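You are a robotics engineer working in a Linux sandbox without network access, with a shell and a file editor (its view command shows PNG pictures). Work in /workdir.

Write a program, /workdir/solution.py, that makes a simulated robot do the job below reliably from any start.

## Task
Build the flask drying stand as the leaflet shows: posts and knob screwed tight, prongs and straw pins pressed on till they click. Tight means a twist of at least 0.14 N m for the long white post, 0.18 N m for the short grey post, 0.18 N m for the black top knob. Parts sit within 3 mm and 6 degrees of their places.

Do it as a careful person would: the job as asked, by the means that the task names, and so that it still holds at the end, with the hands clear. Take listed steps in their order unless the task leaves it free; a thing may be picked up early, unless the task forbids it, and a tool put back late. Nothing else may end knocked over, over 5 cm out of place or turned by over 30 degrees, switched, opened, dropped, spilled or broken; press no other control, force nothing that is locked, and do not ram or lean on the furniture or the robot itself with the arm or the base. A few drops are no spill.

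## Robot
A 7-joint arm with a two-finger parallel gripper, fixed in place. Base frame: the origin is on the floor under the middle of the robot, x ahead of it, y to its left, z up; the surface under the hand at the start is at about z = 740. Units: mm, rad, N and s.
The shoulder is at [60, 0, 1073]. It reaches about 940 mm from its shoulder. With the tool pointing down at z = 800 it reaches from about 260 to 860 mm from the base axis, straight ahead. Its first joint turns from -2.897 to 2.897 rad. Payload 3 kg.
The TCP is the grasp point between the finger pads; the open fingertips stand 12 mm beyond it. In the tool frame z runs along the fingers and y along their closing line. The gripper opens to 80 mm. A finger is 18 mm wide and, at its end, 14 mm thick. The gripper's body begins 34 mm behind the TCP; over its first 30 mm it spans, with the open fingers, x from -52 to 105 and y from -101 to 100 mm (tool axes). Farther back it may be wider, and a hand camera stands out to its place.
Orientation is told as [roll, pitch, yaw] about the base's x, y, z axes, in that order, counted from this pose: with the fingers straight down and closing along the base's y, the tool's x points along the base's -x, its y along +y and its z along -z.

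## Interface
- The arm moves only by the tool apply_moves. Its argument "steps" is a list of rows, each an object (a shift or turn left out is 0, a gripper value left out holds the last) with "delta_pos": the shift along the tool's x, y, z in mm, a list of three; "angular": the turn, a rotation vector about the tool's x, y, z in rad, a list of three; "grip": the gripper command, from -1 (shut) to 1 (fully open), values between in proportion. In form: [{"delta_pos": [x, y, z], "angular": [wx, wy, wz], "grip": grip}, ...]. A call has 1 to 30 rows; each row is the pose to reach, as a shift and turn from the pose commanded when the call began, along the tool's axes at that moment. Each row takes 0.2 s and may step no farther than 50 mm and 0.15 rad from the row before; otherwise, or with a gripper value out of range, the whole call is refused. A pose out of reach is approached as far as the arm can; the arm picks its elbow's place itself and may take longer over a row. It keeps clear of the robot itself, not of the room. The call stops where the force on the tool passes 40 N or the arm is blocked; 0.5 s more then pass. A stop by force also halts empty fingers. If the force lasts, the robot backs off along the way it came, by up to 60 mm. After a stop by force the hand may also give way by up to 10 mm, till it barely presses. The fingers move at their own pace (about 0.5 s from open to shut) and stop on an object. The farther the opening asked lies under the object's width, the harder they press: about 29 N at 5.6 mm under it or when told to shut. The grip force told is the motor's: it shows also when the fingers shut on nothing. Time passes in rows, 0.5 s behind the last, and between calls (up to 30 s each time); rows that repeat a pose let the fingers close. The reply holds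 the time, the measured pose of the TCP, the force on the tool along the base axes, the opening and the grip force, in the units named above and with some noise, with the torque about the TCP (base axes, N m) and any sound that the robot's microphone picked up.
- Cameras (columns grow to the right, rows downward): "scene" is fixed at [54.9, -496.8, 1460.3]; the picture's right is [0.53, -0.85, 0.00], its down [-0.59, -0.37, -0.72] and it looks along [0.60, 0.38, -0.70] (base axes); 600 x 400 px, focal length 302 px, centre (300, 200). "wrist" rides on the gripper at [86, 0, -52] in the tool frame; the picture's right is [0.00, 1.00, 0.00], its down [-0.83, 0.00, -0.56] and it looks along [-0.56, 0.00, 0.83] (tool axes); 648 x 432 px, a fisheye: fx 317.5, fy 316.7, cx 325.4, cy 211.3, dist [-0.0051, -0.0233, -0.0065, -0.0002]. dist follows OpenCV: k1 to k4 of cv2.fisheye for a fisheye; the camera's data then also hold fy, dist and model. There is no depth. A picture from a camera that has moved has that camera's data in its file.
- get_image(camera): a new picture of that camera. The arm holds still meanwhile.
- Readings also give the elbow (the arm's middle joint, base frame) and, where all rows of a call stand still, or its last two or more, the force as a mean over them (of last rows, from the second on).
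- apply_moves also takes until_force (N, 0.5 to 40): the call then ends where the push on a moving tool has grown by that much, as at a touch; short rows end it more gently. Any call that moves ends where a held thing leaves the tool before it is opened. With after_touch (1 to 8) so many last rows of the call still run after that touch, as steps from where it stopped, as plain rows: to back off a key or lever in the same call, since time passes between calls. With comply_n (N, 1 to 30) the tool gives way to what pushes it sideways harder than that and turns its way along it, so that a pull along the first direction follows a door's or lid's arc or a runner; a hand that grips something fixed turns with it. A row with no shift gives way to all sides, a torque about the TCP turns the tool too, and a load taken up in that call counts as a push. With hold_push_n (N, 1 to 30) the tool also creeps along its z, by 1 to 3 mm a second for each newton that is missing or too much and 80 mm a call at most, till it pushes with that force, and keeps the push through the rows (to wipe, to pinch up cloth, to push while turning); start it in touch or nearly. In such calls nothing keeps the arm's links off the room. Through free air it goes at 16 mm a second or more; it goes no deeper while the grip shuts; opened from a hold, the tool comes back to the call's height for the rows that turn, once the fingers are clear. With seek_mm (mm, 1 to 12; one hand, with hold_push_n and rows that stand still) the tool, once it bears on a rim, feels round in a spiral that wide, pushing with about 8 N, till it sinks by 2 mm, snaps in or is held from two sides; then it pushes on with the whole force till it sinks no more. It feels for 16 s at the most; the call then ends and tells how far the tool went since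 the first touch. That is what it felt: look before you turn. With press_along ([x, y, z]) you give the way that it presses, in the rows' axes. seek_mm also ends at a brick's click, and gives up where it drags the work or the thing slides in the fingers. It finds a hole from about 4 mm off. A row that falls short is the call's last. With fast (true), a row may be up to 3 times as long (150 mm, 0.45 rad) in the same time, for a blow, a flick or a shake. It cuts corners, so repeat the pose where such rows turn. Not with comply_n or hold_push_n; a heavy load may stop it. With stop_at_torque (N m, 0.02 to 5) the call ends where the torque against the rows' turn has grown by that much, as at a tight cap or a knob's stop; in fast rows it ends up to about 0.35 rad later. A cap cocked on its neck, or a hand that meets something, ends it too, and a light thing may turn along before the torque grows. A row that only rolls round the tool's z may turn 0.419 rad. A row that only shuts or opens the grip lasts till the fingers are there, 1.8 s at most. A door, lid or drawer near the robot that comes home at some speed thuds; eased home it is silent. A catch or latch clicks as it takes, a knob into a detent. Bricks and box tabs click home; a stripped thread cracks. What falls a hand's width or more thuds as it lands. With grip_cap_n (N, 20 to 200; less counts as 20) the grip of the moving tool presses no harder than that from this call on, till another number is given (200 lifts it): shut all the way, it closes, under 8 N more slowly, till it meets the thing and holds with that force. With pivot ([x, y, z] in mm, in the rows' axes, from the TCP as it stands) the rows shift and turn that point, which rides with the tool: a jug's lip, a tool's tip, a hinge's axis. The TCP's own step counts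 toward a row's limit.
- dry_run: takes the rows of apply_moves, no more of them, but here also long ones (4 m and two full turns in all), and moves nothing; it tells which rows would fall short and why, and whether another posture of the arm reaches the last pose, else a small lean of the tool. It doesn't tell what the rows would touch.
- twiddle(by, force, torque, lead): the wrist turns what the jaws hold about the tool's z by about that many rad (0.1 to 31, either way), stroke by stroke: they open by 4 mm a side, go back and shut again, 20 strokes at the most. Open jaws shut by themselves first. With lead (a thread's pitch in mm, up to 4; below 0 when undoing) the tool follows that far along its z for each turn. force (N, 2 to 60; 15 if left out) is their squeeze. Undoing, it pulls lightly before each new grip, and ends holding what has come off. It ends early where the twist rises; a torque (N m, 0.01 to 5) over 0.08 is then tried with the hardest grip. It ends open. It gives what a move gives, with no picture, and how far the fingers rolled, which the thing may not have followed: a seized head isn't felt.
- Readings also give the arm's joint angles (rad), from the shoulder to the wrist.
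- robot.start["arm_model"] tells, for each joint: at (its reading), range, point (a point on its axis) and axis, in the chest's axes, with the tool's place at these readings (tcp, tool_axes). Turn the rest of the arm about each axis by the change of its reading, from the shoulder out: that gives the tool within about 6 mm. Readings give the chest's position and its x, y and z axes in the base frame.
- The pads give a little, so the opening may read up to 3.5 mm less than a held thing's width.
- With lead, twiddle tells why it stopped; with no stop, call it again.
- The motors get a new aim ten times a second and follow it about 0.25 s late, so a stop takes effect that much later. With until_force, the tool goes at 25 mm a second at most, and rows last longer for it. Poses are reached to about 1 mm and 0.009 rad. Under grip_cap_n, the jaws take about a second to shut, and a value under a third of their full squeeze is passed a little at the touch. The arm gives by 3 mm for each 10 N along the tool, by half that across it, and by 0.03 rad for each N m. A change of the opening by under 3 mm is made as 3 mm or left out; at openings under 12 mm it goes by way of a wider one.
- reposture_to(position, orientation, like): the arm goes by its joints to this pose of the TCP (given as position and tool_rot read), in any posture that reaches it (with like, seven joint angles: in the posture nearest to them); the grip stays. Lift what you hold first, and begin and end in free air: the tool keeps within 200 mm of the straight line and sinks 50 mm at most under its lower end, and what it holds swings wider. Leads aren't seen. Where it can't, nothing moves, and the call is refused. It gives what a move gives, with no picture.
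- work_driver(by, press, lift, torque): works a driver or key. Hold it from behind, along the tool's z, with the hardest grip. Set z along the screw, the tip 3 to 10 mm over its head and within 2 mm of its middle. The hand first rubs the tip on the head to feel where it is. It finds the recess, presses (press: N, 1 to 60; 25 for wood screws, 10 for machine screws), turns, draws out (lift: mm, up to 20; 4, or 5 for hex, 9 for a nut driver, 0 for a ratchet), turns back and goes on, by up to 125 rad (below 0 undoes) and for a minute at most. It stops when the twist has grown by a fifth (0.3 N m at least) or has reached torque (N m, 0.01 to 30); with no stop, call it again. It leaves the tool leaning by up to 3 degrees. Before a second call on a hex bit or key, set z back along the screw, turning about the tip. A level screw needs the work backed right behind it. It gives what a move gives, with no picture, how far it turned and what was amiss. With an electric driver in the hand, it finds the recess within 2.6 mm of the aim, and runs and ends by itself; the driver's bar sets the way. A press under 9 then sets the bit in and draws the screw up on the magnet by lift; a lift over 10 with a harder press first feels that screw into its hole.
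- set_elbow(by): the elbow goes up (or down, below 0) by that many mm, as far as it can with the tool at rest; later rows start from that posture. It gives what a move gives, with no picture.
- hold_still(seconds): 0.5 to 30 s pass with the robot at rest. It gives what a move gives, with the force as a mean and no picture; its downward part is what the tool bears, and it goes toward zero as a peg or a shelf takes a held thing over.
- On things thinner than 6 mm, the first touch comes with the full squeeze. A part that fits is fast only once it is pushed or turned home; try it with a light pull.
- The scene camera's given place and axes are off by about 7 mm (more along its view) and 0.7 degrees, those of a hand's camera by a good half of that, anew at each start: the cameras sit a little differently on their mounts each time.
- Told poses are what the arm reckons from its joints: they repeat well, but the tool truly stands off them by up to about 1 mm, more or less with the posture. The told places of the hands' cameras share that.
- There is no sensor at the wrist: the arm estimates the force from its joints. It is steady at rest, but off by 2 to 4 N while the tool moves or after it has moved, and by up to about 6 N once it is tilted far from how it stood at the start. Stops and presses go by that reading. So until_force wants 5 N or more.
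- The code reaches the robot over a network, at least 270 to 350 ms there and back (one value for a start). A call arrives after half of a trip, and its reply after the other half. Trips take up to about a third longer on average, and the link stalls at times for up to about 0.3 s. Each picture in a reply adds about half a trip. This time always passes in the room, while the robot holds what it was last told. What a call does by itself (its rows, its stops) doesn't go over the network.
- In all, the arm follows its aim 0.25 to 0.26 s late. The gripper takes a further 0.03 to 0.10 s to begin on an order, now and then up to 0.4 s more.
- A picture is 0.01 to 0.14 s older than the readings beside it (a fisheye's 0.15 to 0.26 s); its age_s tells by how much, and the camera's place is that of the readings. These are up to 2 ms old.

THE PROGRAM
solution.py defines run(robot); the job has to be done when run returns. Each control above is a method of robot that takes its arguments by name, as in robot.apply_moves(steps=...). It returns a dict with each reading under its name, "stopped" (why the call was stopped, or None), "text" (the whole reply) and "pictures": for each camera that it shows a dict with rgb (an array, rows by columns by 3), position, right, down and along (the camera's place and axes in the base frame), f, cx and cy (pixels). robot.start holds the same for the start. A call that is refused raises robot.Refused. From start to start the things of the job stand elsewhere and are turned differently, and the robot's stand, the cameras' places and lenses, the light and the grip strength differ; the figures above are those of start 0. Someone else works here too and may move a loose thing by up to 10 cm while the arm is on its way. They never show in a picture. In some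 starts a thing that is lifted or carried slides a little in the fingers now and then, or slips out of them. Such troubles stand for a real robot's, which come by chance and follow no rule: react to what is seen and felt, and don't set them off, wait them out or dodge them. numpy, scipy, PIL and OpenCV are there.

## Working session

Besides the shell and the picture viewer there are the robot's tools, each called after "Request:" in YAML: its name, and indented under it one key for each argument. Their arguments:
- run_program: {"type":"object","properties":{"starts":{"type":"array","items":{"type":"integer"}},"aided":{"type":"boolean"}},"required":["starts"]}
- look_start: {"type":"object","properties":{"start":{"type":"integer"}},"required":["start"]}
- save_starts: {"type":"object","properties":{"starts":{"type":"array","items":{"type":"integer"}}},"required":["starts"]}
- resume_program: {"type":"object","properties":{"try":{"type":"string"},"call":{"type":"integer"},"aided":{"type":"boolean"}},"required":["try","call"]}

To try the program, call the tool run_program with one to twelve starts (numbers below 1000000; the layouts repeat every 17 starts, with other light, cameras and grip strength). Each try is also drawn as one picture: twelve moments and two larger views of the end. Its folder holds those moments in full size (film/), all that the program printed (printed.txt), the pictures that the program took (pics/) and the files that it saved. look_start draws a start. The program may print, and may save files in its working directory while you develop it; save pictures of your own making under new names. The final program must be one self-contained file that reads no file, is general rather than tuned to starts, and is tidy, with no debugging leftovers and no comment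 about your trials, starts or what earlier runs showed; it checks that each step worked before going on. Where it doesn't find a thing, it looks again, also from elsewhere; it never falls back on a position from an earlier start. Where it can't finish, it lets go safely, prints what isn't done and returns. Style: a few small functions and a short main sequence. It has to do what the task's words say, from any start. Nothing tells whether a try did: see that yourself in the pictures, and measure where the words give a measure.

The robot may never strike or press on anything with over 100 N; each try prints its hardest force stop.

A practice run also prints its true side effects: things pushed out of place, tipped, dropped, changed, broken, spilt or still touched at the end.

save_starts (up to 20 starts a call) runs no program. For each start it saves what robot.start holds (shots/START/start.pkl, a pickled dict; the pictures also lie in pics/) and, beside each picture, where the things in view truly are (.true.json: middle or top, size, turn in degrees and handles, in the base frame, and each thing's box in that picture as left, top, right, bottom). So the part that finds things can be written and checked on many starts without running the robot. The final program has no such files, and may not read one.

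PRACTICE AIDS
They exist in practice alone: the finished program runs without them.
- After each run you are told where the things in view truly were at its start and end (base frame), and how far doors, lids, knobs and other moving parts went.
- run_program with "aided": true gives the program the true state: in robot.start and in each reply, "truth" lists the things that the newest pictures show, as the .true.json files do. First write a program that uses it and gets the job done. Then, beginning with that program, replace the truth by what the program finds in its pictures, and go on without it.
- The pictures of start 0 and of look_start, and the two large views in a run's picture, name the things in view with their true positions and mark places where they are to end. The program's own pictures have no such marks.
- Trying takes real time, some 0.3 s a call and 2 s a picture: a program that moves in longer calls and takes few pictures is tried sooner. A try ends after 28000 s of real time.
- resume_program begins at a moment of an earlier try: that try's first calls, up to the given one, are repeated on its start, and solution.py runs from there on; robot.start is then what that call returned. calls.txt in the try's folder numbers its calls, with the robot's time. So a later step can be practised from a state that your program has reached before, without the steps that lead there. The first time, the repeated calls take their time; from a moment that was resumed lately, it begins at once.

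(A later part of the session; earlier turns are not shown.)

```bash
cd /workdir; sed -E 's/ +/ /g; s/ j \[[^]]*\]//' runs/034_start42/log.txt | cut -c1-140
```

```text
[ 1 p 0 t 170.2] apply 3 [626.3 80.2 767.2] [-0. 0. -0.] F [-3. -0. -2.] Tz -0.03 w 29.6 
[ 2 p 0 t 171.8] apply 3 [626.3 80.2 767. ] [-0. 0. -0.] F [-11. -1. 1.] Tz -0.04 w 29.6 
[ 3 p 0 t 173.3] apply 3 [629.2 80.2 766. ] [-0. 0.01 -0. ] F [-11. 1. 0.] Tz -0.03 w 29.6 
[ 4 p 0 t 174.8] apply 3 [629.2 80.2 766. ] [-0. 0.01 -0. ] F [-12. 2. 1.] Tz -0.05 w 29.6 
[ 5 p 0 t 176.3] apply 3 [630.6 80.1 766.6] [-0. 0.01 -0. ] F [-13. 1. -2.] Tz -0.13 w 29.6 
[ 6 p 0 t 177.7] apply 3 [630.6 80.1 766.6] [-0. 0.01 -0. ] F [-14. 0. -2.] Tz -0.12 w 29.6 
[ 7 p 0 t 179.2] apply 3 [630.6 80.1 766.6] [-0. 0.01 -0. ] F [-14. 0. -2.] Tz -0.12 w 29.6 
[ 8 p 0 t 181.3] apply 1 [630.6 80.1 766.6] [-0. 0.01 -0. ] F [1. 1. 0.] Tz -0.11 w 48.4 
[ 9 p 0 t 183.0] apply 4 [636.7 79.8 823.8] [-0. 0.01 -0. ] F [1. 0. 0.] Tz -0.01 w 48.4 
[ 9 p 0 t 183.0] cpu 0.797094686
```

```bash
cd /workdir && pkill -f t15.py; ls; wc -l src/*.py; cat build.sh; cat src/f_steps.py
```

```text
__pycache__
arm0.py
arm1.py
build.sh
lib0.py
pics
runs
shots
solution.py
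src
start0
tmp
  194 src/a_shapes.py
  310 src/b_vision.py
  193 src/c_reach.py
  133 src/d_arm.py
  103 src/e_bench.py
  358 src/f_steps.py
   69 src/z_dev.py
 1360 total
#!/bin/bash
cd /workdir; if [ "$1" = final ]; then cat src/[a-y]_*.py > solution.py; else cat src/[a-z]_*.py > solution.py; fi; python -m py_compile solution.py && wc -l solution.py


# ---------------------------------------------------------------- moving parts about

def raised(pose, by):
    return pose + [0, 0, by, 0, 0]


def pick_up(arm, bench, move):
    thing, pick = move.thing, move.pick
    arm.jaws(opening_for(thing.kind))
    arm.travel(raised(pick, 120), Room(bench.without()))
    for lift in (120, 45):
        if lift < 120:
            arm.move(raised(pick, lift), stride=20)
        before = heading(thing.frame)
        bench.confirm(arm.look(), thing)
        pick = grips(thing, move.style, [pick[3] + wrap(heading(thing.frame) - before)])[0]
    arm.move(raised(pick, 12), stride=12)
    arm.settle(pick)
    arm.jaws(0)
    hold = np.linalg.inv(arm.tool) @ thing.frame
    hold[1, 3] -= apply(hold, thing.kind.grip)[1]
    if not arm.grips(thing.kind):
        raise Trouble(f"the fingers did not get the {thing.kind.name}")
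    bench.loose.remove(thing)
    arm.held = Thing(thing.kind, hold)
    arm.move(raised(pick, 15), stride=8)


def see_held(arm, view):
    """Corrects where the held part sits in the fingers; tells whether it sits well enough to be fitted."""
    view.look_past([])
    kind, taken, about = arm.held.kind, arm.tool @ arm.held.frame, frame(*arm.pose[:4])
    steady, slid = Thing(kind, taken), Thing(kind, frame(z=-8) @ taken)
    if kind.period:
        search(steady, [view], on_table(kind, 3), about, any_edge)
        refine(steady, [view], on_table(kind, 1.5), about)
    else:
        refine(steady, [view], (0, 1.5, 1.5, 0, 0, 0), view.sight(steady.at))
    search(slid, [view], (2, 1, 9, 0, 0, 0), about, any_edge)
    refine(slid, [view], (1.5, 1, 3, 0.03 * bool(kind.period), 0.02, 0), about)
    seen = slid if quality(slid, [view], any_edge) > max(quality(steady, [view], any_edge) + 0.08, 0.65) else steady
    arm.held.frame = np.linalg.inv(arm.tool) @ seen.frame
    sunk = np.linalg.norm(seen.at - taken[:3, 3])
    return arm.grips(kind) and quality(seen, [view], any_edge) > 0.35 and sunk < (2.5 if kind is TRAY else 7)


def set_aside(arm, bench, place):
    """Stands the held part on the table."""
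    arm.travel(raised(place, 30), Room(bench.without()))
    spot = apply(tool_frame(place), arm.held.at)
    see_held(arm, arm.look())
    place = holding(arm.held.frame, [*spot[:2], TABLE], [place[3]])[0]
    arm.move(raised(place, 15), stride=12)
    arm.advance(raised(place, -1))
    standing = arm.tool @ arm.held.frame
    bench.loose.append(Thing(arm.held.kind, frame(*standing[:2, 3], TABLE, heading(standing))))
    arm.release()
    arm.move(raised(arm.pose, np.vstack(bench.loose[-1].pieces())[:, 2].max() + 25 - arm.pose[2]), stride=12)


def make_way(arm, bench, things, plan, waiting=()):
    """A move that plan finds for one of the things, after parking whatever hinders it; or None."""
    for _ in range(6 if len(waiting) < 3 else 0):
        move = next(filter(None, (plan(thing, Room(bench.without(thing))) for thing in things)), None)
        if move:
            return move
        move = next(filter(None, (plan(thing, Room(bench.fixed())) for thing in things)), None)
        hindering = [other for other in bench.loose if move and other is not move.thing and move.hindered_by(other)]
        if not hindering:
            return None
        park(arm, bench, hindering[0], (*waiting, move))
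        things = [thing for thing in things if thing in bench.loose]


def rake_in(arm, bench, thing):
    """Draws a fallen part toward the robot with the shut fingers, if there is room for that."""
    room, points = Room(bench.without(thing)), apply(thing.frame, thing.kind.skin)
    for outward in azimuth(thing.at) + np.array([0, 0.5, -0.5, 1, -1]):
        way = np.array([np.cos(outward), np.sin(outward), 0, 0, 0])
        start = np.r_[points.mean(0)[:2], TABLE + 18, outward + np.pi, 0] + (thing.kind.width + 25) * way
        starts = np.array([start + [0, 0, 0, 0, pitch] for pitch in (0.16, 0.3, 0.45, 0.6, 0.78)])
        stroke = np.outer((-40, -80, -120), way)
        found = room.ranked(starts, np.vstack([UPWARD, stroke]), 0)
        if found and room.distances(points + stroke[:, None, :3], 25).min() > TIGHT:
            arm.jaws(0)
            arm.travel(raised(found[0][1], 50), Room(bench.without()))
            arm.advance(found[0][1], stride=4)
            arm.advance(found[0][1] + stroke[-1], stride=4)
            return


def park(arm, bench, thing, waiting=()):
    """Moves a part to a free place, out of the way of the moves that are waiting."""
    def plan(part, room):
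        places = [place for place in bench.free_places(part) if not any(move.passes(place) for move in waiting)]
        period = part.kind.period if part.kind.upright else 0
        return plan_move(part, room, places, Room(bench.without(part)), period, UPWARD, STYLES)

    move = make_way(arm, bench, [thing], plan, waiting)
    if not move:
        if thing.kind.upright:
            rake_in(arm, bench, thing)
        raise Trouble(f"the {thing.kind.name} cannot be picked up where it was found")
    pick_up(arm, bench, move)
    set_aside(arm, bench, move.place)


def stand_up(arm, bench):
    """Stands up the parts that have fallen over; one that lies awkwardly for that is first laid down afresh."""
    def plan(part, room):
        return plan_stand_up(part, room, bench.free_places(part, part.kind.upright.kind), Room(bench.without(part)))

    for _ in range(12):
        if not bench.lying():
            return
        move = make_way(arm, bench, bench.lying(), plan)
        if not move:
            park(arm, bench, bench.lying()[0])
            continue
        arm.travel(raised(move.pick, 100), Room(bench.without()))
        if move.thing.kind is FALLEN[CUP] and not shows_mouth(move.thing.as_part(), arm.look()):
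            move.thing.frame = move.thing.frame @ frame(yaw=np.pi)
            continue
        pick_up(arm, bench, move)
        arm.held = arm.held.as_part()
        set_aside(arm, bench, move.place)
    raise Trouble("a fallen part cannot be stood up")


def clear_the_way(arm, bench):
    """Parks the parts that stand in the tray's way, or that the growing stand would shut in."""
    for thing in list(bench.loose):
        if thing.kind is TRAY or thing not in bench.loose:
            continue
        turn = max(k for k, step in enumerate(STEPS) if step.kind is thing.kind)
        later = Room([bench.base, bench.leaflet] + bench.fitted(STEPS[:turn]))
        picks = (later.ranked(grips(thing, style, azimuth(thing.at) + YAWS), UPWARD, opening_for(thing.kind)) for style in STYLES)
        if bench.in_lane(apply(thing.frame, thing.kind.skin)).any() or not any(gap > 10 for found in picks for gap, _ in found):
            park(arm, bench, thing)


def fetch(arm, bench, step):
    """Picks up a part for the step in a grip that suits its seat; returns the tool's yaw at the seat."""
    def plan(part, room):
        return plan_move(part, room, [goal], room, step.kind.period, step.way(bench.base), styles)

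    goal = bench.base.frame @ step.seat
    styles = [style for style in STYLES if abs(style[0]) <= step.lean and not style[1]]
    for _ in range(4):
        parts = sorted((thing for thing in bench.loose if thing.kind is step.kind), key=lambda t: np.linalg.norm(t.at - goal[:3, 3]))
        if not parts:
            raise Trouble(f"no {step.kind.name} is to be seen")
        move = make_way(arm, bench, parts, plan)
        if move:
            pick_up(arm, bench, move)
            return move.place[3]
        park(arm, bench, next(thing for thing in bench.loose if thing.kind is step.kind))
    raise Trouble(f"no grip on the {step.kind.name} suits its seat")


def seated(arm, bench, step, yaw):
    """The tool's pose, near this yaw, with the held part on its seat."""
    goal = bench.base.frame @ step.seat
    if step.kind.period:
        yaw = min(yaws_for(arm.held.frame, goal, step.kind.period), key=lambda other: abs(other - yaw))
    return holding(arm.held.frame, goal[:3, 3], [yaw])[0]


def line_up(arm, bench, step, yaw):
    """Brings the held part just before its seat by sight; returns the tool's pose with the part seated."""
    entry = seated(arm, bench, step, yaw) + step.entry(bench.base)
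    arm.travel(raised(entry, max(25, TABLE + 150 - entry[2])), Room(bench.without()))
    for close in (False, True):
        if close:
            arm.move(seated(arm, bench, step, yaw) + step.entry(bench.base), stride=14)
        view = arm.look()
        if not see_held(arm, view):
            raise Trouble(f"the {step.kind.name} slid in the fingers")
        view.look_past(bench.loose + bench.fitted(bench.done) + [Thing(step.kind, arm.tool @ arm.held.frame)])
        if step.kind is not TRAY and not locate(bench.base, [view], 7):
            raise Trouble("the base is not where it was")
    seat = seated(arm, bench, step, yaw)
    arm.settle(seat + step.entry(bench.base))
    return seat


# ---------------------------------------------------------------- fitting

LEAD = 1.25            # of the threads


def engage(arm, step, seat, coax=0):
    """Lowers the part over its stud; where it lands on the rim, tries again a little to each side."""
    for k in range(18):
        aim = seat + np.sqrt(k) * np.array([np.cos(2.4 * k), np.sin(2.4 * k), 0, 0, 0])
        if k:
            arm.move(np.r_[arm.pose[:2], seat[2] + step.guide + 3, seat[3:]], stride=4)
            arm.settle(raised(aim, step.guide + 3))
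        arm.advance(raised(aim, -1.5))
        if (arm.press(coax) if coax else arm.pose[2]) - seat[2] < step.guide - 3.5:
            return
    raise Trouble(f"the {step.kind.name} does not go on")


def slide_in(arm, step, seat):
    """Pushes the tray into its slot; where it catches, tries again from higher up, as it may droop, or from one side."""
    way = np.r_[seat[:2] - arm.pose[:2], 0, 0, 0]
    across = unit(np.array([-way[1], way[0]]))
    for side, up in ((0, 0), (0, 3), (0, 6), (0, 9), (1.5, 0), (-1.5, 0), (0, -2.5)):
        entry = seat - way + np.r_[side * across, up, 0, 0]
        arm.settle(entry)
        arm.advance(seat + 0.03 * way, force=7, stride=4)
        if np.linalg.norm(arm.pose[:2] - seat[:2]) < 5:
            return
        arm.move(entry, stride=10)
    raise Trouble("the tray does not go into its slot")


def put_on(arm, step, seat):
    engage(arm, step, seat)
    for _ in range(4):
        if arm.pose[2] - seat[2] < 1.5 or arm.press(10) - seat[2] < 3.5:
            return
    raise Trouble(f"the {step.kind.name} sticks on its way down")


def push_on(arm, step, seat):
    engage(arm, step, seat, coax=16)
    if arm.press(24) - seat[2] > 3:
        raise Trouble(f"the {step.kind.name} does not go home")


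def click_on(arm, step, seat):
    arm.clicked = False
    engage(arm, step, seat)
    for force in (16, 22, 26, 30):
        if not arm.clicked:
            arm.press(force)
    if not arm.clicked:
        raise Trouble(f"the {step.kind.name} does not click")
    arm.press(16)


def screw_on(arm, step, seat):
    """Turns the part home stroke by stroke, till the thread is used up and stroke after stroke ends on a firm twist."""
    engage(arm, step, seat, coax=6)
    axis, height, turns, firm = (arm.tool @ arm.held.frame)[:2, 3], arm.pose[2], 0, 0
    arm.release()
    arm.settle(np.r_[axis, height, arm.pose[3], 0])
    for _ in range(24):
        arm.roll(-3.2 - arm.reply["joint angles"][6])
        arm.settle(np.r_[axis, max(height - LEAD * turns, seat[2]), arm.pose[3], 0])
        arm.jaws(0)
        if not arm.grips(step.kind):
            raise Trouble(f"the {step.kind.name} came off its thread")
        before = arm.pose[3]
        firm = firm + 1 if arm.roll(1.6 if firm else 4.7, lead=LEAD, stop_at_torque=0.25) else 0
        turns += (before - arm.pose[3]) / (2 * np.pi)
        tight = firm >= (2 if turns > step.turns + 0.2 else 6)
        if tight:
            arm.roll(0.7)
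        arm.jaws(opening_for(step.kind))
        if tight:
            return
    raise Trouble(f"the {step.kind.name} does not get tight")


@dataclass(eq=False)
class Step:
    kind: Kind
    seat: np.ndarray      # in the base's frame
    fit: object
    guide: float          # how far before its seat the part meets its stud or slot
    lean: float           # the most that the tool may lean while fitting it
    turns: float = 0      # of its thread

    def entry(self, base):
        back = -base.frame[:3, 0] if self.fit is slide_in else np.array([0, 0, 1])
        return np.r_[(self.guide + 4) * back, 0, 0]

    def way(self, base):
        return np.vstack([np.outer((0.1, 0.5), self.entry(base)), self.entry(base) + UPWARD])


PRONGS = [(45, -112), (45, 112), (-45, -112), (-45, 112)]
STEPS = [Step(TRAY, frame(-29, 0, 10), slide_in, 114, 0.3),
         Step(LONG_POST, frame(40, 0, 38), screw_on, 12, 0, turns=3),
         Step(DISH, frame(40, 0, 116), put_on, 32, 0.45),
         Step(GREY_POST, frame(40, 0, 136), screw_on, 12, 0, turns=3),
         Step(HANGER, frame(40, 0, 188, 0.03), put_on, 32, 0.45),
         Step(KNOB, frame(40, 0, 208), screw_on, 12, 0, turns=6),
         Step(CUP, frame(-50, 0, 38), put_on, 12, 0.6),
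         *[Step(PIN, frame(-58, v, 38), click_on, 13, 0.45) for v in (-56, 56)],
         *[Step(PRONG, frame(u, v, 38), click_on, 13.5, 0.6) for u, v in PRONGS],
         *[Step(TIP, frame(u, v, 166), push_on, 11, 0.6) for u, v in PRONGS]]


def carry_out(arm, bench, step):
    if step.kind is TRAY:
        clear_the_way(arm, bench)
    yaw = fetch(arm, bench, step)
    step.fit(arm, step, line_up(arm, bench, step, yaw))
    if arm.held:
        arm.release()
    bench.done.append(step)
    arm.move(raised(arm.pose, 55), stride=20)


def recover(arm, bench):
    """Frees the hand, standing a held part on the table, and lifts it clear."""
    if not arm.held:
        arm.jaws(max(arm.opening, min(arm.reply["grip_width"] + 18, 80)))
    arm.move(raised(arm.pose, 55), stride=20)
    if arm.held:
        goals = bench.free_places(Thing(arm.held.kind, arm.tool @ arm.held.frame))
        places = placings(arm.held, goals, Room(bench.without()))
        if not places:
            raise Trouble(f"there is no room to put the {arm.held.kind.name} down")
        set_aside(arm, bench, places[0][1])


def build(arm, bench):
    """Carries out the steps in order; after any trouble it frees the hand and looks afresh."""
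    find_base(arm, bench)
    setbacks = 0
    while len(bench.done) < len(STEPS) and setbacks < 5:
        try:
            if setbacks or not bench.table:
                recover(arm, bench)
                take_stock(arm, bench)
                stand_up(arm, bench)
            carry_out(arm, bench, STEPS[len(bench.done)])
            setbacks = 0
        except Trouble as trouble:
            print(f"Setback: {trouble}.")
            setbacks += 1


def withdraw(arm, bench):
    for _ in range(3):
        try:
            recover(arm, bench)
            return arm.go_home()
        except Trouble as trouble:
            print(f"Setback: {trouble}.")


def run(robot):
    arm, bench = Arm(robot), Bench()
    try:
        build(arm, bench)
    except (Trouble, robot.Refused) as trouble:
        print(f"Stopped: {trouble}.")
    withdraw(arm, bench)
    left = [step.kind.name for step in STEPS if step not in bench.done]
    print(f"Not done: {', '.join(left)}." if left else "The stand is built.")
```

```bash
cd /workdir && cat src/d_arm.py; cat tmp/mkres; cat tmp/x3.py; cat tmp/x2.py
```

```text
# ---------------------------------------------------------------- the arm

GIVE = 0.45            # how far the arm's aim sinks for each newton that it pushes
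HOME, HOME_POSTURE = np.array([520, 0, 1080, 0, 0.3]), [0, -0.1, 0, 2.1, 0, 1.4, 0]


class Arm:
    """The robot, moved by tool poses, with its latest readings and what it holds."""

    def __init__(self, robot):
        self.robot = robot
        self.opening = 80.0
        self.mount = np.zeros(6)
        self.offset = np.zeros(3)       # what the told positions have too much
        self.held = None        # a Thing, with its frame in the tool's
        self.clicked = False
        self.note(robot.start, np.eye(4))

    def note(self, reply, aim):
        """Takes in the readings. Rows count from the aim, unless the tool has clearly ended elsewhere."""
        self.reply = reply
        position, (roll, pitch, yaw) = reply["position"] - self.offset, reply["tool_rot"]
        self.tool = frame(*position, yaw, pitch, roll) @ FINGERS_DOWN
        off = np.abs(self.tool - aim) > [0.012, 0.012, 0.012, 0.9]
        off[:3, :3] = off[:3, :3].any()
        self.aim, self.on_aim = np.where(off, self.tool, aim), not off.any()
        near = azimuth(self.tool[:3, 3]) - reply["joint angles"][6]
        self.pose = np.r_[position, near + wrap(yaw - near), pitch]
        self.clicked |= "heard: snap" in reply["text"]

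    def rows(self, rows, **limits):
        """Runs rows of (shift, turn) in the tool's axes; tells why they stopped, if they did."""
        grip = self.opening / 40 - 1
        steps = [{"delta_pos": list(map(float, row[:3])), "angular": list(map(float, row[3:])), "grip": grip} for row in rows]
        last = frame(*rows[-1][:3])
        last[:3, :3] = Rotation.from_rotvec(rows[-1][3:]).as_matrix()
        self.note(self.robot.apply_moves(steps=steps, **limits), self.aim @ last)
        if self.held and self.reply["grip_width"] < 1.2:
            kind, self.held = self.held.kind, None
            raise Trouble(f"the {kind.name} slipped out of the fingers")
        return self.reply["stopped"]

    def misses(self, poses):
        """How far the tool is from each pose; under 1 is as good as there."""
        return np.abs((self.pose - poses) / [8, 8, 8, 0.08, 0.08]).max(-1)

    def follow(self, poses, **limits):
        """Goes through the poses as far as it can; tells why it was stopped, if it was."""
        for stretch in np.split(poses, range(22, len(poses), 22)):
            moves = np.linalg.inv(self.aim) @ frames(stretch) @ FINGERS_DOWN
            stopped = self.rows(np.c_[moves[:, :3, 3], Rotation.from_matrix(moves[:, :3, :3]).as_rotvec()], **limits)
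            if stopped or self.misses(stretch[-1]) > 1:
                return stopped

    def move(self, *corners, stride=42):
        """Goes through free air from corner to corner; backs off if the arm cannot get there."""
        ends = np.vstack([self.pose, *corners])
        legs = [np.vstack([between(a, b, stride), b]) for a, b in zip(ends, ends[1:])]
        poses = ahead = within_reach(np.vstack(legs))
        for _ in range(2):
            if self.follow(ahead):
                raise Trouble("the arm met something on its way")
            if self.misses(poses[-1]) < 1:
                return
            nearest = self.misses(poses).argmin()
            ahead = np.vstack([between(self.pose, poses[nearest], stride), poses[nearest + 1:]])
        self.follow(between(self.pose, poses[nearest::-1][:4][-1], stride))
        raise Trouble("the arm does not reach that far")

    def settle(self, pose):
        """Goes exactly to a pose close by."""
        for _ in range(3):
            self.move(pose, stride=12)
            if self.on_aim:
                break

    def twist(self):
        """How far the upper arm has turned out of its plain posture."""
        return abs(self.reply["joint angles"][2])

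    def go_home(self):
        """Goes high over the table, and there back into the plain posture."""
        self.move(np.r_[self.pose[:2], max(self.pose[2], 1060), self.pose[3:]], HOME)
        if self.twist() > 0.6:
            here = dict(position=self.reply["position"], orientation=self.reply["tool_rot"])
            self.note(self.robot.reposture_to(**here, like=HOME_POSTURE), self.aim)

    def travel(self, pose, room):
        if self.twist() > 1.5 and not self.held:
            self.go_home()
        load = hand_skin(max(self.opening, self.reply["grip_width"]) // 4 * 4 + 4)
        if self.held:
            load = np.vstack([load, apply(self.held.frame, self.held.kind.skin)])
        self.move(*room.route(self.pose, pose, load), pose)
        if self.twist() > 0.6 and not self.held:
            self.note(self.robot.set_elbow(by=100), self.aim)

    def advance(self, pose, force=10, stride=1.6):
        """Goes gently toward the pose, till it is there or a touch stops it twice at one place."""
        for _ in range(8):
            before = self.pose
            if not self.follow(between(before, pose, stride), until_force=force) or np.abs(self.pose - before).max() < 1.5:
                break

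    def jaws(self, opening):
        self.opening = opening
        self.rows(np.zeros((1, 6)))

    def grips(self, kind):
        return abs(self.reply["grip_width"] - (kind.width - 1.1)) < 2

    def release(self):
        kind, self.held = self.held.kind, None
        self.jaws(opening_for(kind))

    def press(self, force):
        """Pushes straight down and eases off again; tells how low the tool came."""
        up = self.tool[2, :3]
        self.rows(np.zeros((4, 6)), hold_push_n=force, press_along=list(map(float, -up)))
        lowest = self.pose[2]
        self.rows([np.r_[GIVE * force * up, 0, 0, 0]])
        return lowest

    def roll(self, by, lead=0.0, **limits):
        """Turns about the tool's own axis, following a thread of this lead."""
        turns = np.linspace(0, by, int(abs(by) / 0.4) + 2)[1:]
        return self.rows(np.outer(turns, [0, 0, lead / (2 * np.pi), 0, 0, 1]), **limits)

    def look(self):
        picture = self.robot.get_image(camera="wrist")["pictures"]["wrist"]
        return View(dict(picture, position=picture["position"] - self.offset), self.tool, self.reply["grip_width"], self.mount)
#!/usr/bin/env python
# mkres run pic [done] : solution.py that goes on from the state of that snapshot
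import sys,pickle,glob,numpy as np
S=[s for s in pickle.load(open(f'/workdir/runs/{sys.argv[1]}/snaps.pkl','rb')) if s['pic']<=int(sys.argv[2])][-1]
done=int(sys.argv[3]) if len(sys.argv)>3 else S['done']
src=''.join(open(f).read() for f in sorted(glob.glob('/workdir/src/[a-z]_*.py')))
src+=f'''
def find_base(arm, bench):
    arm.mount, arm.offset = np.array({S['mount'].tolist()}), np.array({S['offset'].tolist()})
    arm.note(arm.reply, np.eye(4))
    bench.base, bench.leaflet = Thing(BASE, np.array({S['fixed'][0][1].tolist()})), Thing(LEAFLET, np.array({S['fixed'][1][1].tolist()}))
    bench.done = STEPS[:{done}]; bench.table = True
    try: recover(arm, bench); take_stock(arm, bench); stand_up(arm, bench)
    except Trouble as t: print('first', t)
'''
for f in sys.argv[4:]: src+=open(f).read()
open('/workdir/solution.py','w').write(src); print('done',done)
def build(arm, bench):
    arm.opening=0.
    arm.note(arm.reply, np.eye(4))
    p=arm.pose.copy()
    for dx in (1,2,3,4,5,6,4):
        arm.rows([np.r_[(np.linalg.inv(arm.aim)@tool_frame(p+[dx,0,0,0,0]))[:3,3],0,0,0]]*3)
    arm.jaws(48); arm.move(raised(arm.pose,55),stride=20)
def withdraw(arm,bench): pass
def build(arm, bench):
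    import pickle
    arm.mount, arm.offset = np.array([-1.02,2.41,1.53,-0.01,0.01,0]), np.array([0,0,0.99]); arm.opening=0.
    arm.note(arm.reply, np.eye(4))
    slide_in(arm, STEPS[0], np.array([628.56,79.65,767.61,0,0])); arm.jaws(48); arm.move(raised(arm.pose,55),stride=20)
def withdraw(arm,bench): pass
```

```bash
cd /workdir && ls runs | tail -20; cat runs/034_start42/log.txt | cut -c1-220 | head -30; cat src/z_dev.py
```

```text
031_start47
031_start48
031_start49
031_start50
031_start52
031_start53
032_start54
032_start55
032_start56
032_start57
032_start58
032_start59
032_start60
032_start61
032_start62
032_start63
032_start64
032_start65
033_start64
034_start42
[   1 p  0 t 170.2]      apply 3  [626.3  80.2 767.2] [-0.  0. -0.] F [-3. -0. -2.] Tz -0.03 w 29.6 j [ 0.35  0.61 -0.19  2.1   0.24  0.45 -0.02]  
[   2 p  0 t 171.8]      apply 3  [626.3  80.2 767. ] [-0.  0. -0.] F [-11.  -1.   1.] Tz -0.04 w 29.6 j [ 0.35  0.61 -0.19  2.1   0.24  0.45 -0.02]  
[   3 p  0 t 173.3]      apply 3  [629.2  80.2 766. ] [-0.    0.01 -0.  ] F [-11.   1.   0.] Tz -0.03 w 29.6 j [ 0.35  0.62 -0.19  2.08  0.24  0.46 -0.02]  
[   4 p  0 t 174.8]      apply 3  [629.2  80.2 766. ] [-0.    0.01 -0.  ] F [-12.   2.   1.] Tz -0.05 w 29.6 j [ 0.35  0.62 -0.19  2.08  0.24  0.46 -0.02]  
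[   5 p  0 t 176.3]      apply 3  [630.6  80.1 766.6] [-0.    0.01 -0.  ] F [-13.   1.  -2.] Tz -0.13 w 29.6 j [ 0.35  0.62 -0.19  2.08  0.24  0.47 -0.02]  
[   6 p  0 t 177.7]      apply 3  [630.6  80.1 766.6] [-0.    0.01 -0.  ] F [-14.   0.  -2.] Tz -0.12 w 29.6 j [ 0.35  0.62 -0.19  2.08  0.24  0.47 -0.02]  
[   7 p  0 t 179.2]      apply 3  [630.6  80.1 766.6] [-0.    0.01 -0.  ] F [-14.   0.  -2.] Tz -0.12 w 29.6 j [ 0.35  0.62 -0.19  2.08  0.24  0.47 -0.02]  
[   8 p  0 t 181.3]      apply 1  [630.6  80.1 766.6] [-0.    0.01 -0.  ] F [1. 1. 0.] Tz -0.11 w 48.4 j [ 0.35  0.62 -0.19  2.08  0.24  0.47 -0.02]  
[   9 p  0 t 183.0]      apply 4  [636.7  79.8 823.8] [-0.    0.01 -0.  ] F [1. 0. 0.] Tz -0.01 w 48.4 j [ 0.37  0.5  -0.23  2.09  0.2   0.58  0.01]  
[   9 p  0 t 183.0] cpu 0.797094686


# DEV ONLY
import time as _time, traceback as _tb
_log = open("log.txt", "w"); _state = {"n": 0, "pics": 0}
np.set_printoptions(precision=2, suppress=True, linewidth=200)
def LOG(*a):
    print(f"[{_state['n']:4d} p{_state['pics']:3d} t{_state.get('t', 0):6.1f}]", *a, file=_log); _log.flush()
LAST = [None]
class _Spy:
    def __init__(self, robot): self._r = robot; self.start = robot.start; self.Refused = robot.Refused
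    def __getattr__(self, name):
        f = getattr(self._r, name)
        def call(**k):
            r = f(**k); LAST[0] = r; _state['n'] += 1; _state['t'] = r.get('time', _state.get('t', 0))
            if name == 'get_image': _state['pics'] += 1; LOG('    pic')
            else:
                heard = r['text'][r['text'].find('heard'):].split('\n')[0] if 'heard' in r['text'] else ''
                LOG('    ', name[:5], len(k.get('steps', [])), {a: b for a, b in k.items() if a not in ('steps', 'press_along')} or '', np.array(r['position']), np.array(r['tool_rot']), 'F', np.array(r['force']).round(0), 'Tz', r['wrist_torque'][2], 'w', r['grip_width'], 'j', np.array(r['joint angles']), r['stopped'] or '', heard)
            return r
        return call
def _wrap(name, show):
    f = globals()[name]
    def g(*a, **k):
        LOG('>', name, show(*a, **k))
        try: r = f(*a, **k)
        except Trouble as e: LOG('!', name, e); raise
        if name in ('see_held', 'line_up', 'fetch'): LOG('<', name, r, a[0].held.frame[:3, 3] if a[0].held else '')
        if name == 'take_stock':
            LOG('< base', a[1].base.at, heading(a[1].base.frame), 'leaflet', a[1].leaflet.at, 'mount', a[0].mount, a[0].offset)
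            for t in a[1].loose: LOG('<  ', t.kind.name, 'LYING' * bool(t.kind.upright), t.at, round(heading(t.frame), 2))
        if name == 'carry_out': a[0].look()
        if name == 'line_up': LOG('< base', a[1].base.at, round(heading(a[1].base.frame), 4))
        return r
    globals()[name] = g
_wrap('carry_out', lambda arm, b, s: (STEPS.index(s), s.kind.name))
_wrap('pick_up', lambda arm, b, m: (m.thing.kind.name, m.thing.at, m.style, m.pick, m.place, round(m.gap)))
for _n in ('set_aside', 'see_held', 'line_up', 'engage', 'recover', 'take_stock', 'fetch', 'stand_up'):
    _wrap(_n, lambda *a, **k: '')
import pickle as _pk
_B = []; _snaps = []
_binit = Bench.__init__
def _bi(self): _binit(self); _B.append(self)
Bench.__init__ = _bi
_look = Arm.look
def _lk(self):
    import sys
    v = _look(self); b = _B[0]; fr = sys._getframe(1)
    dump = lambda ts: [(t.kind.name + '_' * bool(t.kind.upright), t.frame.copy()) for t in ts if t]
    tgt = fr.f_locals.get('thing')
    _snaps.append(dict(pic=_state['pics'], by=fr.f_code.co_name, tool=self.tool.copy(), w=self.reply['grip_width'], mount=self.mount.copy(), offset=self.offset.copy(), held=dump([self.held]),
                       fixed=dump(b.fixed() if b.leaflet else []), loose=dump(b.loose), target=b.loose.index(tgt) if tgt in b.loose else None, done=len(b.done)))
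    _pk.dump(_snaps, open('snaps.pkl', 'wb'))
    return v
Arm.look = _lk
_confirm = Bench.confirm
def _cf(self, view, target=None):
    try: _confirm(self, view, target)
    except Trouble as e:
        LOG('! confirm', e)
        if not LENIENT: raise
    if target: LOG('< target', target.at, round(heading(target.frame), 3))
Bench.confirm = _cf
LENIENT = False
_run = run
def run(robot):
    try: _run(_Spy(robot))
    except Exception: LOG(_tb.format_exc()); print('CRASH')
    LOG('cpu', _time.process_time())
```

```bash
cd /workdir && cat tmp/lg; for r in 031_start42 031_start43 032_start54 032_start55; do echo == $r; W=200 tmp/lg $r "slide_in" 10 | cut -c1-200; done
```

```text
#!/bin/bash
# lg run_start pattern after [occurrence]
f=/workdir/runs/$1/log.txt; n=$(grep -n -- "$2" $f | sed -n "${4:-1}p" | cut -d: -f1); sed -n "$n,$((n+$3))p" $f | sed -E 's/ +/ /g; s/array//g; s/stopped in row ([0-9]+): the force on the tool changed.*as the tool got/TOUCH\1/; s/stopped in row ([0-9]+): the torque grew.*measured one/TORQUE\1/' | cut -c1-${W:-190}
== 031_start42
== 031_start43
== 032_start54
== 032_start55sed: -e expression #1, char 1: unknown command: ','
sed: -e expression #1, char 1: unknown command: ','
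sed: -e expression #1, char 1: unknown command: ','
sed: -e expression #1, char 1: unknown command: ','
```

```bash
cd /workdir && for r in 031_start42 031_start43 032_start54 032_start55 032_start56; do echo == $r; W=170 tmp/lg $r "< line_up" 9 | cut -c1-170; done
```

```text
== 031_start42
[ 70 p 23 t 159.2] < line_up [627.49 80.92 767.07 -0. -0. ] [-67.27 0.12 17.21]
[ 70 p 23 t 159.2] < base [723.79 81.06 740. ] 0.0014
[ 71 p 23 t 164.5] apply 22 {'until_force': 7} [596.3 80.1 767.8] [-0. -0. -0.] F [-1. -1. 1.] Tz 0.0 w 29.6 j [ 0.37 0.56 -0.19 2.21 0.26 0.39 -0.03] 
[ 72 p 23 t 167.3] apply 9 {'until_force': 7} [626.1 80.5 767. ] [-0. -0. -0.] F [-2. -1. 0.] Tz -0.09 w 29.6 j [ 0.35 0.61 -0.19 2.1 0.25 0.45 -0.03] TOUCH9 
[ 73 p 23 t 168.8] apply 2 {'until_force': 7} [626.2 80.5 767. ] [-0. -0. -0.] F [-2. -1. -1.] Tz -0.06 w 29.6 j [ 0.35 0.61 -0.19 2.1 0.24 0.45 -0.02] TOUCH2 
[ 74 p 23 t 170.1] apply 1 [626.1 80.5 767. ] [-0. -0. -0.] F [-1. -1. -1.] Tz -0.07 w 48.4 j [ 0.35 0.61 -0.19 2.1 0.24 0.45 -0.02] 
[ 75 p 23 t 171.8] apply 4 [626.2 79.9 822.1] [-0. -0. -0.] F [ 0. 0. -0.] Tz -0.02 w 48.4 j [ 0.38 0.48 -0.23 2.13 0.2 0.55 0.01] 
[ 76 p 24 t 171.8] pic
[ 76 p 24 t 171.8] > carry_out (1, 'long white post')
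[ 76 p 24 t 171.8] > fetch 
== 031_start43
[ 83 p 26 t 168.5] < line_up [ 631. -119.53 766.79 0. -0. ] [-66.44 -0.07 16.79]
[ 83 p 26 t 168.5] < base [ 726.44 -119.55 740. ] 0.001
[ 84 p 26 t 173.7] apply 22 {'until_force': 7} [ 598.9 -119.3 767.9] [ 0. -0. 0.] F [-1. -0. -2.] Tz -0.13 w 29.4 j [ 0.34 0.65 -0.51 2.14 0.67 0.5 -0.68] 
[ 85 p 26 t 176.4] apply 9 {'until_force': 7} [ 629.8 -119.9 767.7] [ 0. -0. 0.] F [-2. 0. -1.] Tz -0.16 w 29.4 j [ 0.35 0.72 -0.52 2.03 0.66 0.56 -0.65] TOUCH9 
[ 86 p 26 t 177.7] apply 2 {'until_force': 7} [ 629.8 -119.8 767.4] [ 0. -0. 0.] F [-2. -1. -1.] Tz -0.12 w 29.4 j [ 0.34 0.72 -0.52 2.03 0.66 0.56 -0.65] TOUCH2 
[ 87 p 26 t 178.9] apply 1 [ 629.8 -119.8 767.4] [ 0. -0. 0.] F [-1. -1. -0.] Tz -0.08 w 48.2 j [ 0.34 0.72 -0.52 2.03 0.66 0.56 -0.65] 
[ 88 p 26 t 180.4] apply 4 [ 629.5 -119.8 821.6] [ 0. -0. 0.] F [-2. -0. -1.] Tz -0.05 w 48.2 j [ 0.4 0.6 -0.6 2.07 0.57 0.64 -0.59] 
[ 89 p 27 t 180.4] pic
[ 89 p 27 t 180.4] > carry_out (1, 'long white post')
[ 89 p 27 t 180.4] > fetch 
== 032_start54
[ 103 p 34 t 244.9] < line_up [628.77 -19.3 766.83 3.13 0. ] [66.4 0.33 16.96]
[ 103 p 34 t 244.9] < base [724.2 -20.54 740. ] -0.0008
[ 104 p 34 t 246.1] apply 2 [510.1 -19.1 768.8] [ 0. -0. 3.13] F [ 0. 2. -2.] Tz 0.14 w 29.6 j [ 0.05 0.4 -0.07 2.52 0.12 0.22 -3.26] 
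[ 105 p 34 t 251.3] apply 22 {'until_force': 7} [596.2 -19.7 768.6] [ 0. -0. 3.13] F [-0. 0. -3.] Tz 0.08 w 29.6 j [ 0.06 0.54 -0.08 2.23 0.11 0.38 -3.25] 
[ 106 p 34 t 254.2] apply 9 {'until_force': 7} [628.8 -19.8 768.9] [ 0. -0. 3.13] F [-2. 2. -2.] Tz 0.04 w 29.6 j [ 0.05 0.59 -0.08 2.11 0.1 0.44 -3.23] TOUCH9 
[ 107 p 34 t 255.5] apply 1 {'until_force': 7} [628.9 -19.9 768.3] [0. 0. 3.13] F [-2. 2. -3.] Tz 0.07 w 29.6 j [ 0.05 0.59 -0.07 2.12 0.1 0.43 -3.23] TOUCH1 
[ 108 p 34 t 256.7] apply 1 [629.1 -19.8 768.8] [0. 0. 3.13] F [ 0. 1. -3.] Tz 0.05 w 47.6 j [ 0.05 0.59 -0.07 2.11 0.1 0.44 -3.23] 
[ 109 p 34 t 258.4] apply 4 [629. -20.5 823.9] [0. 0. 3.13] F [ 1. 1. -4.] Tz 0.05 w 47.6 j [ 0.05 0.46 -0.08 2.15 0.07 0.54 -3.21] 
[ 110 p 35 t 258.4] pic
[ 110 p 35 t 258.4] > carry_out (1, 'long white post')
== 032_start55
[ 83 p 26 t 181.5] < line_up [630.01 -18.57 767.17 3.14 0. ] [66.02 1.9 17.3 ]
[ 83 p 26 t 181.5] < base [725.06 -20.38 740. ] 0.0009
[ 84 p 26 t 182.8] apply 2 [511.7 -19.3 768.9] [ 0. -0. 3.14] F [-1. 1. -1.] Tz 0.13 w 29.0 j [-0.19 0.4 0.11 2.52 -0.19 0.23 -3.04] 
[ 85 p 26 t 188.0] apply 22 {'until_force': 7} [597.8 -19.3 768.9] [ 0. -0. 3.14] F [-1. 1. -2.] Tz 0.17 w 29.0 j [-0.2 0.54 0.14 2.22 -0.19 0.39 -3.04] 
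[ 86 p 26 t 191.1] apply 9 {'until_force': 7} [629.9 -18.7 768.4] [ 0. -0. 3.14] F [-2. -0. 0.] Tz 0.23 w 29.0 j [-0.17 0.6 0.12 2.11 -0.16 0.45 -3.06] TOUCH9 
[ 87 p 26 t 192.4] apply 1 {'until_force': 7} [629.9 -18.8 768.5] [ 0. -0. 3.14] F [-2. -0. -0.] Tz 0.19 w 29.0 j [-0.17 0.6 0.13 2.11 -0.16 0.44 -3.06] TOUCH1 
[ 88 p 26 t 193.7] apply 1 [629.9 -18.7 768.6] [ 0. -0. 3.14] F [-1. -0. 0.] Tz 0.11 w 48.3 j [-0.17 0.6 0.13 2.11 -0.16 0.45 -3.06] 
[ 89 p 26 t 195.4] apply 4 [630. -18.6 823.9] [ 0. -0. 3.14] F [-1. -0. -0.] Tz 0.11 w 48.3 j [-0.2 0.47 0.16 2.14 -0.14 0.54 -3.08] 
[ 90 p 27 t 195.4] pic
[ 90 p 27 t 195.4] > carry_out (1, 'long white post')
== 032_start56
[ 138 p 35 t 293.6] < line_up [ 628.07 -118.21 766.42 0. -0. ] [-65.93 -0.13 16.55]
[ 138 p 35 t 293.6] < base [ 723.03 -118.22 740. ] 0.0021
[ 139 p 35 t 294.8] apply 2 [ 510.3 -118.7 766.4] [-0. -0. 0.] F [ 1. -1. 0.] Tz 0.2 w 29.4 j [ 0.06 0.45 -0.25 2.46 0.41 0.26 -0.56] 
[ 140 p 35 t 300.0] apply 22 {'until_force': 7} [ 598. -118.4 766.8] [-0. -0. 0.] F [-2. 2. 1.] Tz 0.11 w 29.4 j [ 0.08 0.59 -0.27 2.17 0.36 0.42 -0.47] 
[ 141 p 35 t 302.7] apply 9 {'until_force': 7} [ 629.9 -118.7 766.5] [-0. 0. 0.] F [-5. 0. -2.] Tz 0.1 w 29.4 j [ 0.08 0.65 -0.27 2.05 0.35 0.48 -0.44] 
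[ 142 p 35 t 304.0] apply 1 [ 630.9 -119.1 767.1] [ 0. -0. 0.] F [-2. 0. -0.] Tz 0.15 w 48.1 j [ 0.08 0.65 -0.27 2.05 0.35 0.48 -0.44] 
[ 143 p 35 t 305.6] apply 4 [ 630.8 -119.4 822.4] [-0. 0. 0.] F [-1. -1. 0.] Tz -0.02 w 48.3 j [ 0.14 0.53 -0.34 2.08 0.31 0.58 -0.41] 
[ 144 p 36 t 305.6] pic
[ 144 p 36 t 305.6] > carry_out (1, 'long white post')
[ 144 p 36 t 305.6] > fetch 
```

```bash
cd /workdir && ls runs/031_start42 runs/034_start42; cat runs/034_start42/printed.txt; sed -n 1,194p src/a_shapes.py
```

```text
runs/031_start42:
calls.txt
film
film.png
log.txt
pics
printed.txt
snaps.pkl
solution.py

runs/034_start42:
calls.txt
film
film.png
log.txt
printed.txt
solution.py
Not done: drip tray, long white post, lid dish, short grey post, seal hanger, top knob, brush cup, straw pin, straw pin, flask prong, flask prong, flask prong, flask prong, prong tip, prong tip, prong tip, prong tip.
"""Builds the flask drying stand from its loose parts, guided by the wrist camera and by feel.

Lengths are in mm, angles in rad. A tool pose is (x, y, z, yaw, pitch); a frame is a 4 x 4 matrix.
"""
from dataclasses import dataclass, field
from functools import cached_property, lru_cache
from itertools import product

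import cv2
import numpy as np
from scipy import ndimage
from scipy.optimize import least_squares, linear_sum_assignment
from scipy.spatial import ConvexHull, cKDTree
from scipy.spatial.transform import Rotation

TABLE = 740.0
SHOULDER = np.array([60.0, 0.0, 1073.0])
FINGERS_DOWN = np.diag([-1.0, 1.0, -1.0, 1.0])


class Trouble(Exception):
    """Something did not go as planned."""


# ---------------------------------------------------------------- frames

def frames(rows):
    """One frame for each row of (x, y, z, yaw, pitch) or (x, y, z, yaw, pitch, roll)."""
    result = np.tile(np.eye(4), (len(rows), 1, 1))
    result[:, :3, :3] = Rotation.from_euler("ZYX"[:rows.shape[1] - 3], rows[:, 3:]).as_matrix()
    result[:, :3, 3] = rows[:, :3]
    return result


def frame(x=0.0, y=0.0, z=0.0, yaw=0.0, pitch=0.0, roll=0.0):
    return frames(np.array([[x, y, z, yaw, pitch, roll]], float))[0]


def tool_frame(pose):
    return frame(*pose) @ FINGERS_DOWN


def apply(matrix, points):
    """Moves points by a frame, or by each of a stack of frames."""
    shift = matrix[:3, 3] if matrix.ndim == 2 else matrix[:, None, :3, 3]
    return np.asarray(points) @ matrix[..., :3, :3].swapaxes(-1, -2) + shift


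def heading(matrix):
    return np.arctan2(matrix[1, 0], matrix[0, 0])


def wrap(angle, period=2 * np.pi):
    return (angle + period / 2) % period - period / 2


def grid(*axes):
    return np.stack(np.meshgrid(*axes, indexing="ij"), -1).reshape(-1, len(axes)).astype(float)


# ---------------------------------------------------------------- shapes, as convex pieces

def lathe(*profile):
    """A piece turned about z from (radius, height) pairs."""
    turn = np.linspace(0, 2 * np.pi, 32, endpoint=False)
    return np.vstack([np.c_[r * np.cos(turn), r * np.sin(turn), np.full(32, z)] for r, z in profile])


def slab(xs, ys, zs, rounding=0.0):
    corners = grid((xs[0] + rounding, xs[1] - rounding), (ys[0] + rounding, ys[1] - rounding), zs)
    return (corners[:, None] + lathe((rounding, 0))[::2]).reshape(-1, 3) if rounding else corners


def wire(start, end, radius):
    ball = np.array([d for d in product((-1, 0, 1), repeat=3) if any(d)])
    ball = radius * ball / np.linalg.norm(ball, axis=1)[:, None]
    return np.vstack([ball + start, ball + end])


def thrice(piece):
    return [apply(frame(yaw=k * 2 * np.pi / 3), piece) for k in range(3)]


def skin(pieces, spacing):
    """Points all over the surface of the pieces."""
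    found = []
    for piece in pieces:
        planes = ConvexHull(piece).equations
        points = grid(*[np.linspace(a, b, int((b - a) / spacing) + 2) for a, b in zip(piece.min(0), piece.max(0))])
        outside = points @ planes[:, :3].T + planes[:, 3]
        depth = outside.max(1)
        found.append((points - depth[:, None] * planes[outside.argmax(1), :3])[np.abs(depth) < spacing / 2])
    return np.vstack(found)


def fingers(opening):
    pad = slab((-9, 9), (0, 14), (-10, 12))
    knuckle = np.vstack([grid((-10, 10), (7, 16), (0,)), grid((-14, 14), (10, 44), (-28, -45))])
    return [(piece + [0, opening / 2, 0]) * [1, side, 1] for piece in (pad, knuckle) for side in (-1, 1)]


PALM = slab((-34, 34), (-103, 103), (-50, -33))
HOUSING = [slab((-33, 33), (-102, 102), (-130, -33.5)), lathe((52, -130), (52, -250)),
           np.vstack([slab((-55, -25), (-51, 51), (-45,)), slab((-61, -25), (-51, 51), (-110, -62))]),
           np.vstack([slab((25, 100), (-21, 21), (-49,)), slab((25, 120), (-21, 21), (-125, -75))])]


@dataclass(eq=False)
class Kind:
    name: str
    colour: str
    body: list                                    # pieces whose outline shows well
    faint: list = field(default_factory=list)     # pieces that are hard to see, such as chrome
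    marks: list = field(default_factory=list)     # flat dark patches
    period: float = 0.0                           # turn after which it looks the same; 0 if round
    grip: tuple = (0.0, 0.0, 0.0)                 # where the fingers take it
    width: float = 0.0                            # its thickness there
    upright: object = None                        # for a fallen part: the part as a Thing in this frame

    @cached_property
    def radius(self):
        return np.abs(self.body[0][:, 1]).max()

    @cached_property
    def skin(self):
        return skin(self.body + self.faint, 6)


def post(shoulder):
    return dict(body=[lathe((14, 0), (14, 13), (11, 17.5)), lathe((11, 14), (11, shoulder - 0.5))],
                faint=[lathe((4, shoulder), (4, shoulder + 32))], grip=(0, 0, shoulder + 1), width=22)


STUDS = [(40, 0), (-58, 56), (-58, -56), (45, 112), (45, -112), (-45, 112), (-45, -112)]
BASE = Kind("base", "light", [slab((-84.8, 84.8), (-149.8, 149.8), (3.2, 37), 6.3)],
            [lathe((4, 38), (4, 51)) + [*stud, 0] for stud in STUDS] + [lathe((28, 38), (28, 50)) + [-50, 0, 0]],
            marks=[slab((-17.8, 16), (y - 1.05, y + 1.05), (37.9,)) for y in range(-54, 55, 9)], period=2 * np.pi)
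PADS = Kind("open finger pads", "black", [slab((-7.5, 7.5), ys, (-7.2, 9.4)) for ys in ((-50.05, -39.7), (39.7, 50.05))])
LEAFLET = Kind("leaflet", "light", [np.vstack([slab((0, 1), (-211, 211), (0,)), slab((135, 136), (-211, 211), (267,))])],
               [np.vstack([slab((8, 200), (-208, 208), (0,)), slab((138, 139), (-208, 208), (262,))])], period=2 * np.pi)
TRAY = Kind("drip tray", "light",
            [np.vstack([slab((-55.7, 55), (-61, 61), (17.1,), 8.2), slab((-53.3, 53.3), (-59.4, 59.4), (2.3,), 8.2)]),
             slab((-80.1, -54), (-14.9, 14.9), (1.5, 19.3), 1)], period=2 * np.pi, grip=(-68, 0, 17), width=30)
LONG_POST = Kind("long white post", "light", **post(78))
GREY_POST = Kind("short grey post", "grey", **post(52))
DISH = Kind("lid dish", "green", [lathe((44.3, 0.8), (48, 9.5)), lathe((13, 0), (13, 20))], marks=[lathe((4.4, 20))],
            grip=(0, 0, 17), width=26)
HANGER = Kind("seal hanger", "light", [lathe((13, 0), (13, 20))] + thrice(wire((-13, 0, 3), (-40.5, 0, 3), 1.8))
              + thrice(wire((-40.5, 0, 3), (-48.5, 0, 16.6), 1.8)), marks=[lathe((4.4, 20))], period=2 * np.pi / 3,
              grip=(0, 0, 20.5), width=26)
KNOB = Kind("top knob", "black", [lathe((15.4, 0), (16, 16.2), (12, 21))], grip=(0, 0, 15), width=32)
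CUP = Kind("brush cup", "green", [lathe((23, 0), (23, 71.5))], grip=(0, 0, 60), width=46)
PIN = Kind("straw pin", "orange", [lathe((11, 0), (11.4, 15), (3, 20))], [lathe((2, 20), (2, 100))],
           grip=(0, 0, 85), width=4)
PRONG = Kind("flask prong", "light", [lathe((15.1, 0), (15.2, 12.3), (7, 18))],
             [lathe((6, 18), (6, 127)), lathe((4, 127), (4, 139))], grip=(0, 0, 118), width=12)
TIP = Kind("prong tip", "lime", [lathe((9.6, 0.7), (10.2, 5), (10.3, 16.6), (6.3, 22.7), (3.4, 24.2))],
           grip=(0, 0, 14), width=21)
PARTS = (TRAY, DISH, TIP, PIN, LONG_POST, HANGER, PRONG, KNOB, GREY_POST, CUP)    # the easiest to see first

# Each colour against the table, as log red/green, log blue/green and log brightness.
COLOURS = {"light": (0.15, -0.11, 0.3), "grey": (0.11, -0.07, -0.48), "black": (0.12, -0.08, -1.3),
           "green": (-0.11, -0.32, -0.15), "lime": (-0.27, -1.05, 0), "orange": (0.8, -0.7, -0.3), "shadow": (0, 0, -0.15)}


@dataclass(eq=False)
class Thing:
    kind: Kind
    frame: np.ndarray

    @property
    def at(self):
        return self.frame[:3, 3]

    def pieces(self):
        return [apply(self.frame, piece) for piece in self.kind.body + self.kind.faint]

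    def as_part(self):
        """The same thing, described as the part that it is even if it has fallen over."""
        upright = self.kind.upright
        return Thing(upright.kind, self.frame @ upright.frame) if upright else self


def fallen(kind, slope, grip):
    """The part lying on its side with its top toward -x, to be taken so far from its foot."""
    part = Thing(kind, frame(pitch=-np.pi / 2 - slope) @ frame(z=-np.vstack(kind.body)[:, 2].mean()))
    part.at[2] -= np.vstack(part.pieces())[:, 2].min()
    return Kind(kind.name, kind.colour, part.pieces(), period=2 * np.pi, grip=tuple(apply(part.frame, (0, 0, grip))),
                width=kind.width, upright=part)


FALLEN = {kind: fallen(kind, slope, grip) for kind, slope, grip in [
    (LONG_POST, 0.047, 45), (GREY_POST, 0.078, 42), (KNOB, 0, 11), (CUP, 0, 48), (PIN, 0.11, 42), (PRONG, 0.08, 55), (TIP, 0, 12)]}
```

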